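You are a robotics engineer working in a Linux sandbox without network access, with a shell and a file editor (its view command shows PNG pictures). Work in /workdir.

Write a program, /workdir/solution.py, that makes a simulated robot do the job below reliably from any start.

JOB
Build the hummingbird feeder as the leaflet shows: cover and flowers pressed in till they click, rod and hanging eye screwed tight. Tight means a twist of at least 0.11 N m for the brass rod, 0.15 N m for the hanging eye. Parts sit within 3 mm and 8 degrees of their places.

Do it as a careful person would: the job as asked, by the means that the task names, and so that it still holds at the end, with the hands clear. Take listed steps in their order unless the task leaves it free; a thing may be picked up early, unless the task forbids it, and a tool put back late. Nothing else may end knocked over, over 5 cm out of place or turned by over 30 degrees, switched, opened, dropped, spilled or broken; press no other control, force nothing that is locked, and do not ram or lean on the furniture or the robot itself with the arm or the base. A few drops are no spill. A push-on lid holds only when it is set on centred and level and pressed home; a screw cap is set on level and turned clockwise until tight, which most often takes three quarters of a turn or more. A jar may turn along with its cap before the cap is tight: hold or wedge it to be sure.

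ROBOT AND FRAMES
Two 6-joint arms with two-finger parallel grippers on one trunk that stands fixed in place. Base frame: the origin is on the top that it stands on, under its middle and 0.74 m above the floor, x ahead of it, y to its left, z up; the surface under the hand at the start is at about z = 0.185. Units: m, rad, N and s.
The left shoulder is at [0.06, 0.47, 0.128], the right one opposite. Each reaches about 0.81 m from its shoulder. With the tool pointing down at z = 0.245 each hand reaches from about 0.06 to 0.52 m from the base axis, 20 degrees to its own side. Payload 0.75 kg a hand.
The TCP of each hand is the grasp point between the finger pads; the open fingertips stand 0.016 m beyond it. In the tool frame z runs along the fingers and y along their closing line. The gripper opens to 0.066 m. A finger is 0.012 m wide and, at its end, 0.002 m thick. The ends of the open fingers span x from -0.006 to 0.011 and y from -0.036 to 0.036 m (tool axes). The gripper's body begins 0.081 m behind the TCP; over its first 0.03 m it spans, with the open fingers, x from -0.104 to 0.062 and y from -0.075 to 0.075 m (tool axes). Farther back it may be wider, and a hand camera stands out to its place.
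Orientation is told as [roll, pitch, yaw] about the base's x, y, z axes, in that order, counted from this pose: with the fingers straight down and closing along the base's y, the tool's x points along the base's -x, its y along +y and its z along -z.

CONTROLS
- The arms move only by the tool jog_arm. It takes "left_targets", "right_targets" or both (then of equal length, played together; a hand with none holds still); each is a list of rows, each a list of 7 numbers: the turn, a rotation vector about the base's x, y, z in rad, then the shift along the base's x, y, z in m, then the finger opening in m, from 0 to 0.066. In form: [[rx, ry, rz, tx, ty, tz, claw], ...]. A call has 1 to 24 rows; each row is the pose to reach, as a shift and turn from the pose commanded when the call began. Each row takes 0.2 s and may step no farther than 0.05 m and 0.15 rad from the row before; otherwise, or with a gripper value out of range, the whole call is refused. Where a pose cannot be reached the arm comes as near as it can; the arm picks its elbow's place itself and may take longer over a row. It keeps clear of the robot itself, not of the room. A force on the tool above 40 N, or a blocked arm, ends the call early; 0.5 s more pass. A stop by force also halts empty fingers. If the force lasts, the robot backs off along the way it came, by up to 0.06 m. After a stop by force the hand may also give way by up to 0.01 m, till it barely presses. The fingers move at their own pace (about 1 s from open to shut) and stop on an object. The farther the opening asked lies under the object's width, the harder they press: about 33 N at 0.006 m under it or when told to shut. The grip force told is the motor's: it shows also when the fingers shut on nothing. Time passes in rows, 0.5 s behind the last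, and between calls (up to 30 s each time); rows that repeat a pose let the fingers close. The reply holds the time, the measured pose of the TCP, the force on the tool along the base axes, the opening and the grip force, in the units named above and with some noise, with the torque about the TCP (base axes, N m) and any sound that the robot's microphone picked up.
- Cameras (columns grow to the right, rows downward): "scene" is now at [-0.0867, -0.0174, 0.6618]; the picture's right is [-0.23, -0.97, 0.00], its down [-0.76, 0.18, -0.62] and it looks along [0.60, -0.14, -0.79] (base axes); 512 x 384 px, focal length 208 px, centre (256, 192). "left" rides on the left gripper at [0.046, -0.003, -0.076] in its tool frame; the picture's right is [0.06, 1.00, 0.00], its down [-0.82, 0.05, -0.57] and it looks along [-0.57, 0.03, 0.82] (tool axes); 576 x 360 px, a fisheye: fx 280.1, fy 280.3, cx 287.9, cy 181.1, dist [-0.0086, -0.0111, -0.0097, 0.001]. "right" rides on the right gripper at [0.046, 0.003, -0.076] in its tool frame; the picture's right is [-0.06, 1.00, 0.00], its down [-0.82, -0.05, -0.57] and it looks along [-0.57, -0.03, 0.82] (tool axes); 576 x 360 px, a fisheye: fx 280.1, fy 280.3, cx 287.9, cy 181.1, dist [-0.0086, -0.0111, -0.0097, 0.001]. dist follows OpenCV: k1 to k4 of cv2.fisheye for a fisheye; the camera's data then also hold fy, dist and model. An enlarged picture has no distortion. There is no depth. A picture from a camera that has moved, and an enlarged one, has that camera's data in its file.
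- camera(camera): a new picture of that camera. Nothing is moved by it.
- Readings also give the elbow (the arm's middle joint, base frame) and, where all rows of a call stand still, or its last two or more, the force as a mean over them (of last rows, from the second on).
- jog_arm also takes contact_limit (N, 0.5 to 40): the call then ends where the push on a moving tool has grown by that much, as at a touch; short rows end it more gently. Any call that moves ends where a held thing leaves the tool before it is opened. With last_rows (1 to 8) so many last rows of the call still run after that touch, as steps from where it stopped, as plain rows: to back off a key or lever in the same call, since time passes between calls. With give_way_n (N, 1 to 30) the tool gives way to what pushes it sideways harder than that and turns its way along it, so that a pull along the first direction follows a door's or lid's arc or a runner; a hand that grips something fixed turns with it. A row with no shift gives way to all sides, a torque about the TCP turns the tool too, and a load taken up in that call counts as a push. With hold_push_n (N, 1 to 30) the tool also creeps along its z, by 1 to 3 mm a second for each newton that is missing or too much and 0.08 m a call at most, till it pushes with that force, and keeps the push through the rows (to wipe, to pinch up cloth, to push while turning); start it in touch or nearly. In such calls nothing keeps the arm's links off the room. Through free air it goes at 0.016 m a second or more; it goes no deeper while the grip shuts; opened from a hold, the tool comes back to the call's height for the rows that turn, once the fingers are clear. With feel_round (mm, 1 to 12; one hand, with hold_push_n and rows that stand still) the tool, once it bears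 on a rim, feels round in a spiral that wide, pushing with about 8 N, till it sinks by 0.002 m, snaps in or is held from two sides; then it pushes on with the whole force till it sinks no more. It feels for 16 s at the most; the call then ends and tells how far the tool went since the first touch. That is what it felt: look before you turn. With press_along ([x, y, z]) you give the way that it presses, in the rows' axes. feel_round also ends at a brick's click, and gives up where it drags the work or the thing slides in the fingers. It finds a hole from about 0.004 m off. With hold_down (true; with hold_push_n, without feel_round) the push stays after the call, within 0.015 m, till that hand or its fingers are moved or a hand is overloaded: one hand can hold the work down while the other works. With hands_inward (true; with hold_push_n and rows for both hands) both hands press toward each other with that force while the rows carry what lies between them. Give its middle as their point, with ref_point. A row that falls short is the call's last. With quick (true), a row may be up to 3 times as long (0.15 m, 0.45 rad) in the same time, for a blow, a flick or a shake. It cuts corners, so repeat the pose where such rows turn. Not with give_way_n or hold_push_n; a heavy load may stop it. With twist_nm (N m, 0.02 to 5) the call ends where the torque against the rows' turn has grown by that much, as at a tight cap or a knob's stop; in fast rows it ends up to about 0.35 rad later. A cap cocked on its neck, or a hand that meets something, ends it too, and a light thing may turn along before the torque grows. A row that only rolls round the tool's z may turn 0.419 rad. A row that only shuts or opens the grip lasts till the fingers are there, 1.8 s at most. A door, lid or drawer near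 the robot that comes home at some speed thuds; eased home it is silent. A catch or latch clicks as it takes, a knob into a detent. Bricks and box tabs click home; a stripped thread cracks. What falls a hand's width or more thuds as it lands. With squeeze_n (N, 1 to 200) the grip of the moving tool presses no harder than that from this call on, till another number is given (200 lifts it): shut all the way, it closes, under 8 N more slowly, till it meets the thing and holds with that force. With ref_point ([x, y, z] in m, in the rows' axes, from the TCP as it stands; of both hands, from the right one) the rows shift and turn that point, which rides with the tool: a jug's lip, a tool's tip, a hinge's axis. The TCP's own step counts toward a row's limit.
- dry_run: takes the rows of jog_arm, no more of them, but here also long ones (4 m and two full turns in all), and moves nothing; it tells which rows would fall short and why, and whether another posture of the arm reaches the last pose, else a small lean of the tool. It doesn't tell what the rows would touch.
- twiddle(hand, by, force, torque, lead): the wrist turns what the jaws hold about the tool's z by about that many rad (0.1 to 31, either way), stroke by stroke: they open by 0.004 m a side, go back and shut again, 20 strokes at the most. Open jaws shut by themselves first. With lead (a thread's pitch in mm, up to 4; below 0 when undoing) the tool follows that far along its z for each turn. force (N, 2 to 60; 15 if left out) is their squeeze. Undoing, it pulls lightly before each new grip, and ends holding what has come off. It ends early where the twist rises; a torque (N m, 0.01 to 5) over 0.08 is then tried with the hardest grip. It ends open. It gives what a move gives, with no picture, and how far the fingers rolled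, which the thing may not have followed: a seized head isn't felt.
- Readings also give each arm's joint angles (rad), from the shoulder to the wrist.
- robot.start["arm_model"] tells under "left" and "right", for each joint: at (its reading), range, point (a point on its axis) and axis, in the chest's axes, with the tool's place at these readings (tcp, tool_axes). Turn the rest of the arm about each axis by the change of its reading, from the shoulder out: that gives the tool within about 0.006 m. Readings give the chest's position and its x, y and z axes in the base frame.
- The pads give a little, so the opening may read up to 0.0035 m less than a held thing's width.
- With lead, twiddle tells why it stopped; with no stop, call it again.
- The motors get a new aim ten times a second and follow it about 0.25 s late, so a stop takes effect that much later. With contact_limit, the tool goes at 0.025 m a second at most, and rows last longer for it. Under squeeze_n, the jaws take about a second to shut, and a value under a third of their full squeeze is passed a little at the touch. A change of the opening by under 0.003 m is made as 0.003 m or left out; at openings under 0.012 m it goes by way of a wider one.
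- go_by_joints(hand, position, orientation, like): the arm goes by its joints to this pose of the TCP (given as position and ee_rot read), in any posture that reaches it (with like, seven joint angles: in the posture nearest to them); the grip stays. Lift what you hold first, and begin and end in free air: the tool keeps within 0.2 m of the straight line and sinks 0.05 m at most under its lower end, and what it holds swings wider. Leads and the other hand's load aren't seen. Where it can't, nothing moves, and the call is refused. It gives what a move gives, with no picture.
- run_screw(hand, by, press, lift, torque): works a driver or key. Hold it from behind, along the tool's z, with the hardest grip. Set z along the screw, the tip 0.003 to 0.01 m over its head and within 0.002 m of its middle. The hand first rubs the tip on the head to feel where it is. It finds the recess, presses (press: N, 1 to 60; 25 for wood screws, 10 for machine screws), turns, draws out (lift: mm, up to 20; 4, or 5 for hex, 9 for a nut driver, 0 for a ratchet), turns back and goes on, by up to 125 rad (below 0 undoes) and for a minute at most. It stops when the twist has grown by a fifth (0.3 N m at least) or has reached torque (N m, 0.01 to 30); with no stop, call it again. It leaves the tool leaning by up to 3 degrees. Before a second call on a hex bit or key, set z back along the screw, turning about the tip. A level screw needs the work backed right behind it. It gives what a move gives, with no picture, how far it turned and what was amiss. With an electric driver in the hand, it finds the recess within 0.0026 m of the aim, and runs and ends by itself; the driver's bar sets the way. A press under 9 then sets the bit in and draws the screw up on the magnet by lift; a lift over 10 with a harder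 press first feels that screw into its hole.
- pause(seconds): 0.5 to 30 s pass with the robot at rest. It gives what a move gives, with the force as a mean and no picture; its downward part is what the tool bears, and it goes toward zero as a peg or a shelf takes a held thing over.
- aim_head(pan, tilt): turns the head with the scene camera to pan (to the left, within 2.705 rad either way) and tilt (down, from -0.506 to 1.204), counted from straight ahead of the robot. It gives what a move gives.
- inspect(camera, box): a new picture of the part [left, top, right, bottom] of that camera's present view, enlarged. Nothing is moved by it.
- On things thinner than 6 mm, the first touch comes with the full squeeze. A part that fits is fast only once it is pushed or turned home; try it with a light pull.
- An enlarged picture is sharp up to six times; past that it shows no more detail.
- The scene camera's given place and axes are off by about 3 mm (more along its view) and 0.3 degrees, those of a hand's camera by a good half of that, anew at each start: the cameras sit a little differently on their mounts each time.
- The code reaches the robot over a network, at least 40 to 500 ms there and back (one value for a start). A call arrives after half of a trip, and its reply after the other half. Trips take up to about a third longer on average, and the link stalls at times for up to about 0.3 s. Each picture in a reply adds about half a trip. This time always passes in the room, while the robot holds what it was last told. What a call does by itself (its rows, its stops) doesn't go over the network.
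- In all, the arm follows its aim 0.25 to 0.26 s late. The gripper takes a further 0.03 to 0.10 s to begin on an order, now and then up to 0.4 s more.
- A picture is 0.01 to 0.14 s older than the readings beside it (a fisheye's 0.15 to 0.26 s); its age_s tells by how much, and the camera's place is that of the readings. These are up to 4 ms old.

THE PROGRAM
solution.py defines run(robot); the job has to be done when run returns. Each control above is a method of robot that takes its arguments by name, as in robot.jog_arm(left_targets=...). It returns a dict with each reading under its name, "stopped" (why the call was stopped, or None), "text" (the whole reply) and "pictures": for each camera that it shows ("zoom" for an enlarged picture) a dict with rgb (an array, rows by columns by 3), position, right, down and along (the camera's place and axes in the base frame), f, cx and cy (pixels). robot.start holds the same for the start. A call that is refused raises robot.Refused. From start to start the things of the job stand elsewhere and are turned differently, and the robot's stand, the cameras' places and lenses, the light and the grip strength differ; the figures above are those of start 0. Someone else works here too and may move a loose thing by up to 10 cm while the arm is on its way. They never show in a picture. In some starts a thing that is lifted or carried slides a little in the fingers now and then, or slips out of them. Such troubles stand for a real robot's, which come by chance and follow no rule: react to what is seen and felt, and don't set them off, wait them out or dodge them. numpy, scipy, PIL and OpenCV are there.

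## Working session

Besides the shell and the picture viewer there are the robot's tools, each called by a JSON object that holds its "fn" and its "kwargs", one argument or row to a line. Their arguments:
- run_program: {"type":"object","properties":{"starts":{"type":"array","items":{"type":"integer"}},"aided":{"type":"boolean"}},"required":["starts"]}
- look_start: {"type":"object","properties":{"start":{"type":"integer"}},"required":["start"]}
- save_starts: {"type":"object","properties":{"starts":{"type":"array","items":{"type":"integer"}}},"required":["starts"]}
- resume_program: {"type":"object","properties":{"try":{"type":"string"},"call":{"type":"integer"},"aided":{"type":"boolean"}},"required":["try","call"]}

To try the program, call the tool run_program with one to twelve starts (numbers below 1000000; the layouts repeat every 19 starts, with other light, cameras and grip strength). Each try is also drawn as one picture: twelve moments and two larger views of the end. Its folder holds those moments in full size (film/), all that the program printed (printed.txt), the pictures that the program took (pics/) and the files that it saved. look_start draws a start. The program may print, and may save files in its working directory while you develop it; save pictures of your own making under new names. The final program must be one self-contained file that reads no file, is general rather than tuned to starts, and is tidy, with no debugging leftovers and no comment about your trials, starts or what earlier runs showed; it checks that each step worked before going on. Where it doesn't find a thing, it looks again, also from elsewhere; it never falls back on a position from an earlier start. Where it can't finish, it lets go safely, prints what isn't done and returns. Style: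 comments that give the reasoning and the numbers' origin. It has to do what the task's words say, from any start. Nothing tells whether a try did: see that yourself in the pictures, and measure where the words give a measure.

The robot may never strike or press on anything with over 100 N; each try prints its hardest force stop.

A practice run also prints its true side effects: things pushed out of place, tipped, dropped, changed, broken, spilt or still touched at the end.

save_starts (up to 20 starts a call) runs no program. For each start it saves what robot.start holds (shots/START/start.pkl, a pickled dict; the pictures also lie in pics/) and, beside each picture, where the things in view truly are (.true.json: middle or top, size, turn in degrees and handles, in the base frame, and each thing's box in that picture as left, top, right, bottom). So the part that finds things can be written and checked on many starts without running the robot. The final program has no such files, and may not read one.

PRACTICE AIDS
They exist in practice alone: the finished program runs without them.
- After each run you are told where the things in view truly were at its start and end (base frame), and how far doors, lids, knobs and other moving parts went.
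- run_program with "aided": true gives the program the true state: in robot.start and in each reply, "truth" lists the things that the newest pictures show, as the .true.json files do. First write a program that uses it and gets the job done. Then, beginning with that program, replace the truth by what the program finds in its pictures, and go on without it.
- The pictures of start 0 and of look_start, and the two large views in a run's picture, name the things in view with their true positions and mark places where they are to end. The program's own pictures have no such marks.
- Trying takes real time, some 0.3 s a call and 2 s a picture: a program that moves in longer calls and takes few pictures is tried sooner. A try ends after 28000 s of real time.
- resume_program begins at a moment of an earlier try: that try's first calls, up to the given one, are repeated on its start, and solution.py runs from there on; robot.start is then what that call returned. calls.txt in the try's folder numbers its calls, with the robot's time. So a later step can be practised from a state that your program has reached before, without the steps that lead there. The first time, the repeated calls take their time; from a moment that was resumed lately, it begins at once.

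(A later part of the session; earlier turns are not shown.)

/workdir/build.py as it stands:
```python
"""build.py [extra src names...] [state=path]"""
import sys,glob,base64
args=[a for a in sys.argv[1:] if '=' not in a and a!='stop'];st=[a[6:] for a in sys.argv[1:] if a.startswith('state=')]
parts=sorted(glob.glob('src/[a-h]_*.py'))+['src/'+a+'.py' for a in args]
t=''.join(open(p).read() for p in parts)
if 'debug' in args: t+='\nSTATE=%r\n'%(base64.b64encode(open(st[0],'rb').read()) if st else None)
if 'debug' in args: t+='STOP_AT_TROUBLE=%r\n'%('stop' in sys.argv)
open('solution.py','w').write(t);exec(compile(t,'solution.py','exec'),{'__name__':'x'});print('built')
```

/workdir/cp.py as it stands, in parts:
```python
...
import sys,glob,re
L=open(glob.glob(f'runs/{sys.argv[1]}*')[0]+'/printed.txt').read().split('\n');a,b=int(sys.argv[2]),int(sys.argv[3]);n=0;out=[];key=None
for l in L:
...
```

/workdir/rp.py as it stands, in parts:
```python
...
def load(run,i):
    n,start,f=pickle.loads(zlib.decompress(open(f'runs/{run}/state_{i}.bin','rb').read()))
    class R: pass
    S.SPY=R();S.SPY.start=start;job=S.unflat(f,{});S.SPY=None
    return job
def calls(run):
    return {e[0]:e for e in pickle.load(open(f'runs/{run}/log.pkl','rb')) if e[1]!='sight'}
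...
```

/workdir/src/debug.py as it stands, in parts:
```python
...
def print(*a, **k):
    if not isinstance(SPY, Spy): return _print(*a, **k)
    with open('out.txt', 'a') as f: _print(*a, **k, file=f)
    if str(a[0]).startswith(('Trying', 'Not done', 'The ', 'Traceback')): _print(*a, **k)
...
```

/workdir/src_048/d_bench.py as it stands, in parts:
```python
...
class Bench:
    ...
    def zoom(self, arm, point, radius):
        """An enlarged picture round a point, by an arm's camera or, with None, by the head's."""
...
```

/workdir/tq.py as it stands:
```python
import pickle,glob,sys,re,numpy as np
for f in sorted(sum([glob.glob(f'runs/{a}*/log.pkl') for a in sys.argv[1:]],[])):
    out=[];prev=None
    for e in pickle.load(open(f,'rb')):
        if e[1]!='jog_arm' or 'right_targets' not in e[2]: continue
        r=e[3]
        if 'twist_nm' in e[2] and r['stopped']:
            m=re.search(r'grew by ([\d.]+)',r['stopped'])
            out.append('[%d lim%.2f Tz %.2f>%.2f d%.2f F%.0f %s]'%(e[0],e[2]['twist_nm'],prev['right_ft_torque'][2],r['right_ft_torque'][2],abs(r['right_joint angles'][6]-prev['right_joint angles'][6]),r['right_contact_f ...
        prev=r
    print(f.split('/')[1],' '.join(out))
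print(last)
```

View /workdir/runs/048_start109/film.png

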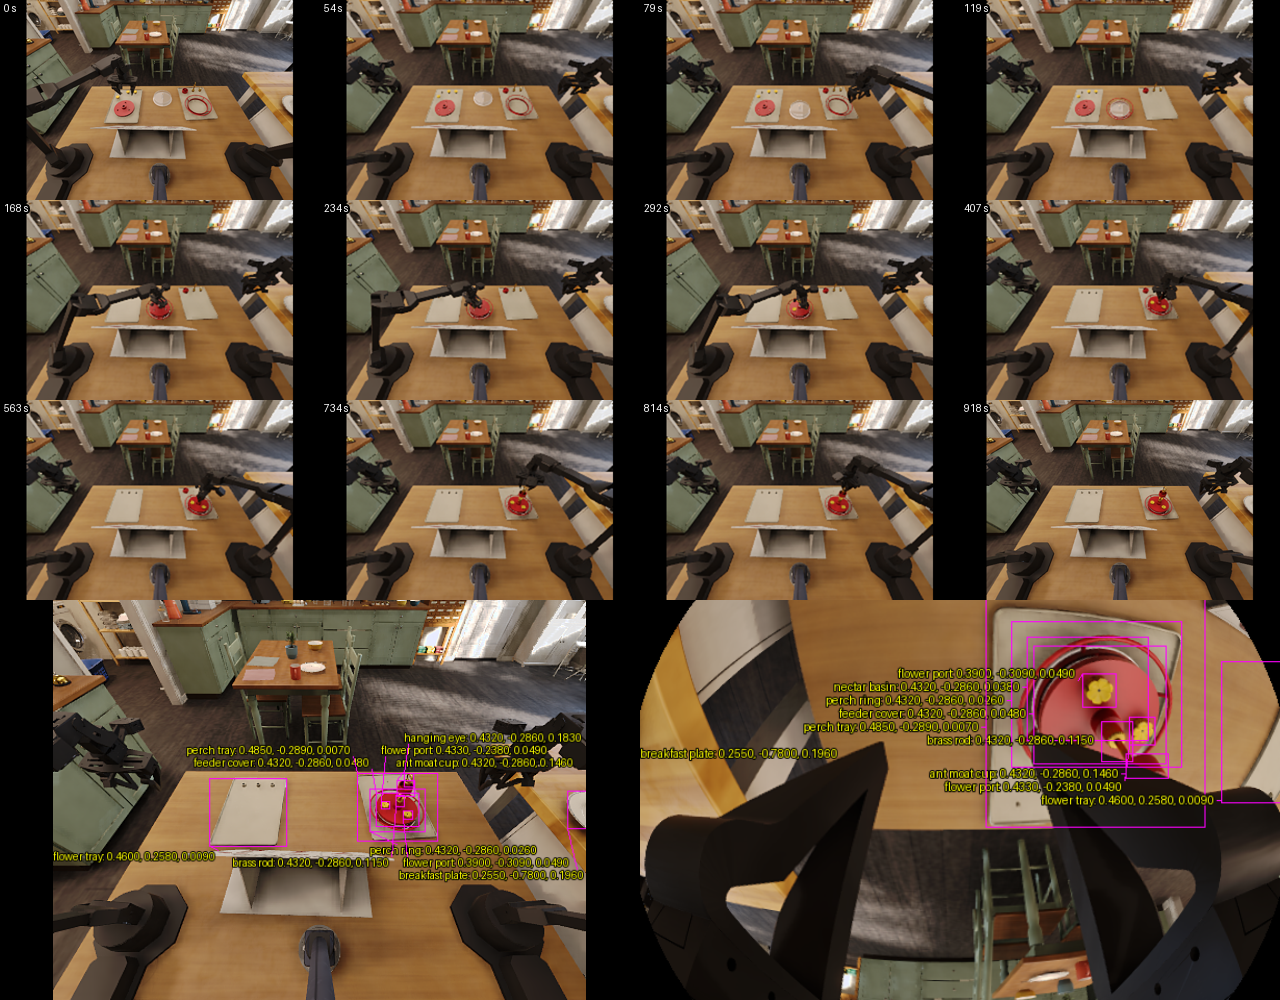

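```bash
cd /workdir && python3 tq.py 046 | cut -c1-400; for s in 109 110; do echo == $s; python3 - $s <<'E'
import sys,glob,json,re
s=sys.argv[1]
L=[l.split() for l in open(f'/workdir/runs/048_start{s}/calls.txt')]
ins=[l for l in L if l[3] in('inspect','camera')]
fs=sorted(glob.glob(f'/workdir/runs/048_start{s}/pics/*.png'))
print(len(ins),len(fs),fs[:5],fs[-1])
for f in fs:
    if 'zoom' in f:
        d=json.load(open(f[:-4]+'.json'))
        if d['position'][2]>0.55: print(f.split('/')[-1],end=' ')
print()
E
done
```

```text
046_start24 [401 lim0.16 Tz 0.00>-0.21 d0.20 F-2 None] [405 lim0.16 Tz -0.12>-0.10 d0.12 F-2 None] [566 lim0.20 Tz 0.00>-0.21 d1.91 F0 None] [569 lim0.20 Tz -0.09>-0.23 d0.06 F0 None]
046_start25 [412 lim0.16 Tz -0.07>-0.17 d0.52 F0 None] [415 lim0.16 Tz -0.12>-0.12 d0.04 F0 None] [595 lim0.20 Tz -0.03>-0.20 d1.74 F1 None] [599 lim0.20 Tz 0.05>-0.14 d0.09 F1 None]
046_start34 [498 lim0.16 Tz 0.05>-0.10 d0.97 F4 None] [501 lim0.16 Tz 0.01>-0.09 d0.06 F1 None] [658 lim0.20 Tz 0.02>-0.16 d1.91 F2 None] [661 lim0.20 Tz -0.02>-0.18 d0.06 F2 None]
046_start39 [385 lim0.16 Tz 0.00>-0.33 d0.56 F-1 None] [389 lim0.16 Tz -0.15>-0.18 d0.15 F3 None] [544 lim0.20 Tz -0.04>-0.22 d1.89 F1 None] [546 lim0.20 Tz -0.14>-0.18 d0.07 F6 None]
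046_start42 [393 lim0.16 Tz 0.00>-0.25 d0.28 F-2 None] [396 lim0.16 Tz -0.19>-0.23 d0.07 F-2 None] [591 lim0.20 Tz 0.01>-0.14 d2.34 F1 None] [594 lim0.20 Tz -0.08>-0.20 d0.05 F0 None]
046_start43 [428 lim0.16 Tz 0.01>-0.18 d0.31 F-0 None] [431 lim0.16 Tz -0.06>-0.14 d0.03 F-0 None] [580 lim0.20 Tz -0.03>-0.19 d1.97 F0 None] [583 lim0.20 Tz -0.08>-0.25 d0.07 F0 None]
stopped in row 3 (right hand): the torque grew by the amount asked; the commanded pose is now the measured one
== 109
86 89 ['/workdir/runs/048_start109/pics/000_left.png', '/workdir/runs/048_start109/pics/000_right.png', '/workdir/runs/048_start109/pics/000_scene.png', '/workdir/runs/048_start109/pics/009_scene.png', '/workdir/runs/048_start109/pics/011_scene.png'] /workdir/runs/048_start109/pics/631_zoom.png
012_zoom.png 013_zoom.png 014_zoom.png 097_zoom.png 118_zoom.png 458_zoom.png 459_zoom.png 460_zoom.png 
== 110
97 100 ['/workdir/runs/048_start110/pics/000_left.png', '/workdir/runs/048_start110/pics/000_right.png', '/workdir/runs/048_start110/pics/000_scene.png', '/workdir/runs/048_start110/pics/010_scene.png', '/workdir/runs/048_start110/pics/012_scene.png'] /workdir/runs/048_start110/pics/693_zoom.png
013_zoom.png 014_zoom.png 015_zoom.png 097_zoom.png 116_zoom.png 515_zoom.png 516_zoom.png 517_zoom.png 
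```

```bash
cd /workdir && ls runs/048_start109/pics/*.png | sed 's/.*\///' | awk -F_ '$1>400 && $1<500' | tr '\n' ' '; echo; ls runs/048_start110/pics/*.png | sed 's/.*\///' | awk -F_ '$1>470 && $1<560' | tr '\n' ' '; python3 - <<'E'
import glob,cv2,numpy as np
rows=[]
for s,n in ((109,458),(110,515)):
    fs=[f for f in sorted(glob.glob(f'/workdir/runs/048_start{s}/pics/*zoom.png'))]
    i=[k for k,f in enumerate(fs) if f.endswith(f'{n}_zoom.png')][0]
    pick=fs[i-3:i]+fs[i:i+1]+fs[i+3:i+5]
    ims=[]
    for f in pick:
        im=cv2.resize(cv2.imread(f),(290,290),interpolation=cv2.INTER_AREA);cv2.putText(im,f'{s} '+f.split('/')[-1][:3],(5,22),0,0.7,(255,255,255),2);ims.append(im)
    rows.append(np.hstack(ims))
cv2.imwrite('/workdir/tmp/a.png',np.vstack(rows))
E
tail -22 runs/048_start110/calls.txt
```

```text
404_zoom.png 419_zoom.png 430_zoom.png 449_zoom.png 458_zoom.png 459_zoom.png 460_zoom.png 463_zoom.png 466_zoom.png 478_zoom.png 482_zoom.png 488_zoom.png 491_zoom.png 494_zoom.png 497_zoom.png 
475_zoom.png 487_zoom.png 507_zoom.png 515_zoom.png 516_zoom.png 517_zoom.png 521_zoom.png 524_zoom.png 530_zoom.png 533_zoom.png 545_zoom.png 548_zoom.png 552_zoom.png 555_zoom.png 636 1112.2 s jog_arm
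637 1115.0 s jog_arm
638 1115.3 s inspect
639 1117.9 s jog_arm
640 1119.8 s jog_arm
641 1121.0 s jog_arm
642 1122.2 s jog_arm
643 1123.4 s jog_arm
644 1130.0 s jog_arm
645 1131.2 s jog_arm
646 1132.4 s jog_arm
647 1133.7 s jog_arm
648 1135.7 s jog_arm
649 1136.8 s jog_arm
650 1137.8 s go_by_joints
651 1139.5 s jog_arm
652 1141.5 s jog_arm
653 1143.1 s jog_arm
654 1145.1 s jog_arm
655 1146.8 s jog_arm
656 1148.8 s jog_arm
657 1149.8 s go_by_joints
```

View /workdir/tmp/a.png

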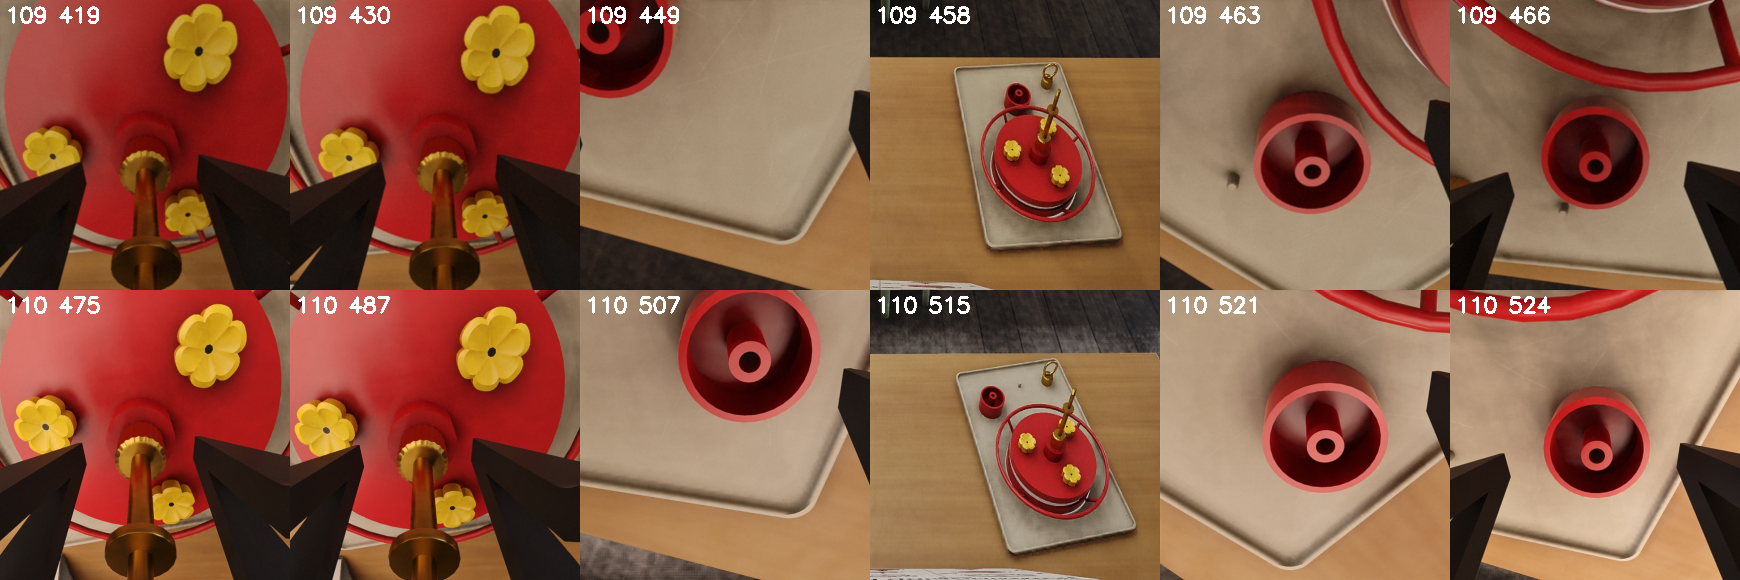

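```bash
cd /workdir && cat > tmp/probe.py <<'E'
import numpy as np
WAY = -1
def run(robot):
    def show(tag, r):
        T = {t['name']: t.get('yaw') for t in r.get('truth', [])}
        print(tag, 'roll %.3f' % r['right_joint angles'][6], 'Tz %.2f' % r['right_ft_torque'][2], 'Fz %.0f' % r['right_contact_force'][2],
              'eye', T.get('hanging eye'), 'rod', T.get('brass rod'), 'cover', T.get('feeder cover'), r['stopped'] or '', 'CRACK' * ('crack' in r['text']))
    show('start w%.1f' % (1000 * robot.start['right_gripper_width']), robot.start)
    show('bear', robot.jog_arm(right_targets=[[0, 0, 0, 0, 0, -0.004 * k, 0] for k in (1, 2, 3, 3, 3)]))
    for i in range(16):
        show(i, robot.jog_arm(right_targets=[[0, 0, WAY * 0.006, 0, 0, 0, 0]] * 4))
E
cp tmp/probe.py solution.py
```

```text
(no output)
```

{"fn": "resume_program", "kwargs": {
  "try": "048_start110",
  "call": 647,
  "aided": true
}}

```text
start 110: the program ran to its end; ended at 1161 s after 17 calls; force stops 0; side effects: hum eye is still touched; picture: runs/049_start110/film.png
truly, at the start (base frame, m): nectar basin middle [0.518, -0.047, 0.033], turned -76.0 degrees; perch ring middle [0.425, -0.317, 0.02], turned 99.0 degrees; ant moat cup middle [0.579, -0.232, 0.018], turned 99.0 degrees; feeder cover middle [0.433, 0.203, 0.02], turned 93.0 degrees; flower port middle [0.596, 0.151, 0.019], turned 93.0 degrees; flower port middle [0.593, 0.211, 0.019], turned 93.0 degrees; flower port middle [0.624, 0.39, 0.012], turned -9.0 degrees; brass rod middle [0.593, -0.302, 0.057], turned 99.0 degrees; hanging eye middle [0.602, -0.362, 0.029], turned 99.0 degrees; feeder leaflet middle [0.18, -0.01, 0.133], turned 90.0 degrees; flower tray middle [0.473, 0.205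, 0.009], turned 93.0 degrees; perch tray middle [0.474, -0.309, 0.007], turned 99.0 degrees
truly, at the end (base frame, m): nectar basin middle [0.423, -0.315, 0.037], turned -109.0 degrees; perch ring middle [0.422, -0.314, 0.026], turned 83.0 degrees; ant moat cup middle [0.423, -0.316, 0.146], turned 80.0 degrees; feeder cover middle [0.423, -0.315, 0.048], turned 46.0 degrees; flower port middle [0.457, -0.349, 0.049], turned 76.0 degrees; flower port middle [0.434, -0.269, 0.049], turned -3.0 degrees; flower port middle [0.376, -0.328, 0.049], turned -154.0 degrees; brass rod middle [0.423, -0.315, 0.115], turned 95.0 degrees; hanging eye middle [0.423, -0.315, 0.183], turned -7.0 degrees; perch tray middle [0.475, -0.31, 0.007], turned 99.0 degrees; flower tray middle [0.473, 0.205, 0.009], turned 93.0 degrees; feeder leaflet middle [0.18, -0.01, 0.133], turned 90.0 degrees
start w20.8 roll 0.782 Tz -0.17 Fz 1 eye -5.0 rod 96.0 cover 47.0 stopped in row 3 (right hand): the torque grew by the amount asked; the commanded pose is now the measured one 
bear roll 0.770 Tz 0.01 Fz 20 eye -5.0 rod 96.0 cover 47.0  
0 roll 0.770 Tz 0.00 Fz 19 eye -5.0 rod 96.0 cover 47.0  
1 roll 0.770 Tz 0.08 Fz 20 eye -5.0 rod 96.0 cover 47.0  
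2 roll 0.770 Tz 0.22 Fz 14 eye -5.0 rod 96.0 cover 47.0  
3 roll 0.773 Tz 0.20 Fz 12 eye -5.0 rod 96.0 cover 47.0  
4 roll 0.775 Tz 0.24 Fz 13 eye -5.0 rod 96.0 cover 47.0  
5 roll 0.784 Tz 0.28 Fz 14 eye -5.0 rod 96.0 cover 47.0  
6 roll 0.787 Tz 0.21 Fz 14 eye -5.0 rod 96.0 cover 46.0  
7 roll 0.794 Tz 0.26 Fz 17 eye -6.0 rod 96.0 cover 46.0  
8 roll 0.805 Tz 0.28 Fz 20 eye -6.0 rod 96.0 cover 46.0  
9 roll 0.808 Tz 0.23 Fz 20 eye -6.0 rod 96.0 cover 46.0  
10 roll 0.817 Tz 0.25 Fz 20 eye -6.0 rod 96.0 cover 46.0  
11 roll 0.824 Tz 0.22 Fz 16 eye -6.0 rod 95.0 cover 46.0  
12 roll 0.827 Tz 0.26 Fz 17 eye -6.0 rod 95.0 cover 46.0  
13 roll 0.834 Tz 0.30 Fz 16 eye -7.0 rod 95.0 cover 46.0  
14 roll 0.838 Tz 0.26 Fz 17 eye -7.0 rod 95.0 cover 46.0  
15 roll 0.846 Tz 0.30 Fz 17 eye -7.0 rod 95.0 cover 46.0
```

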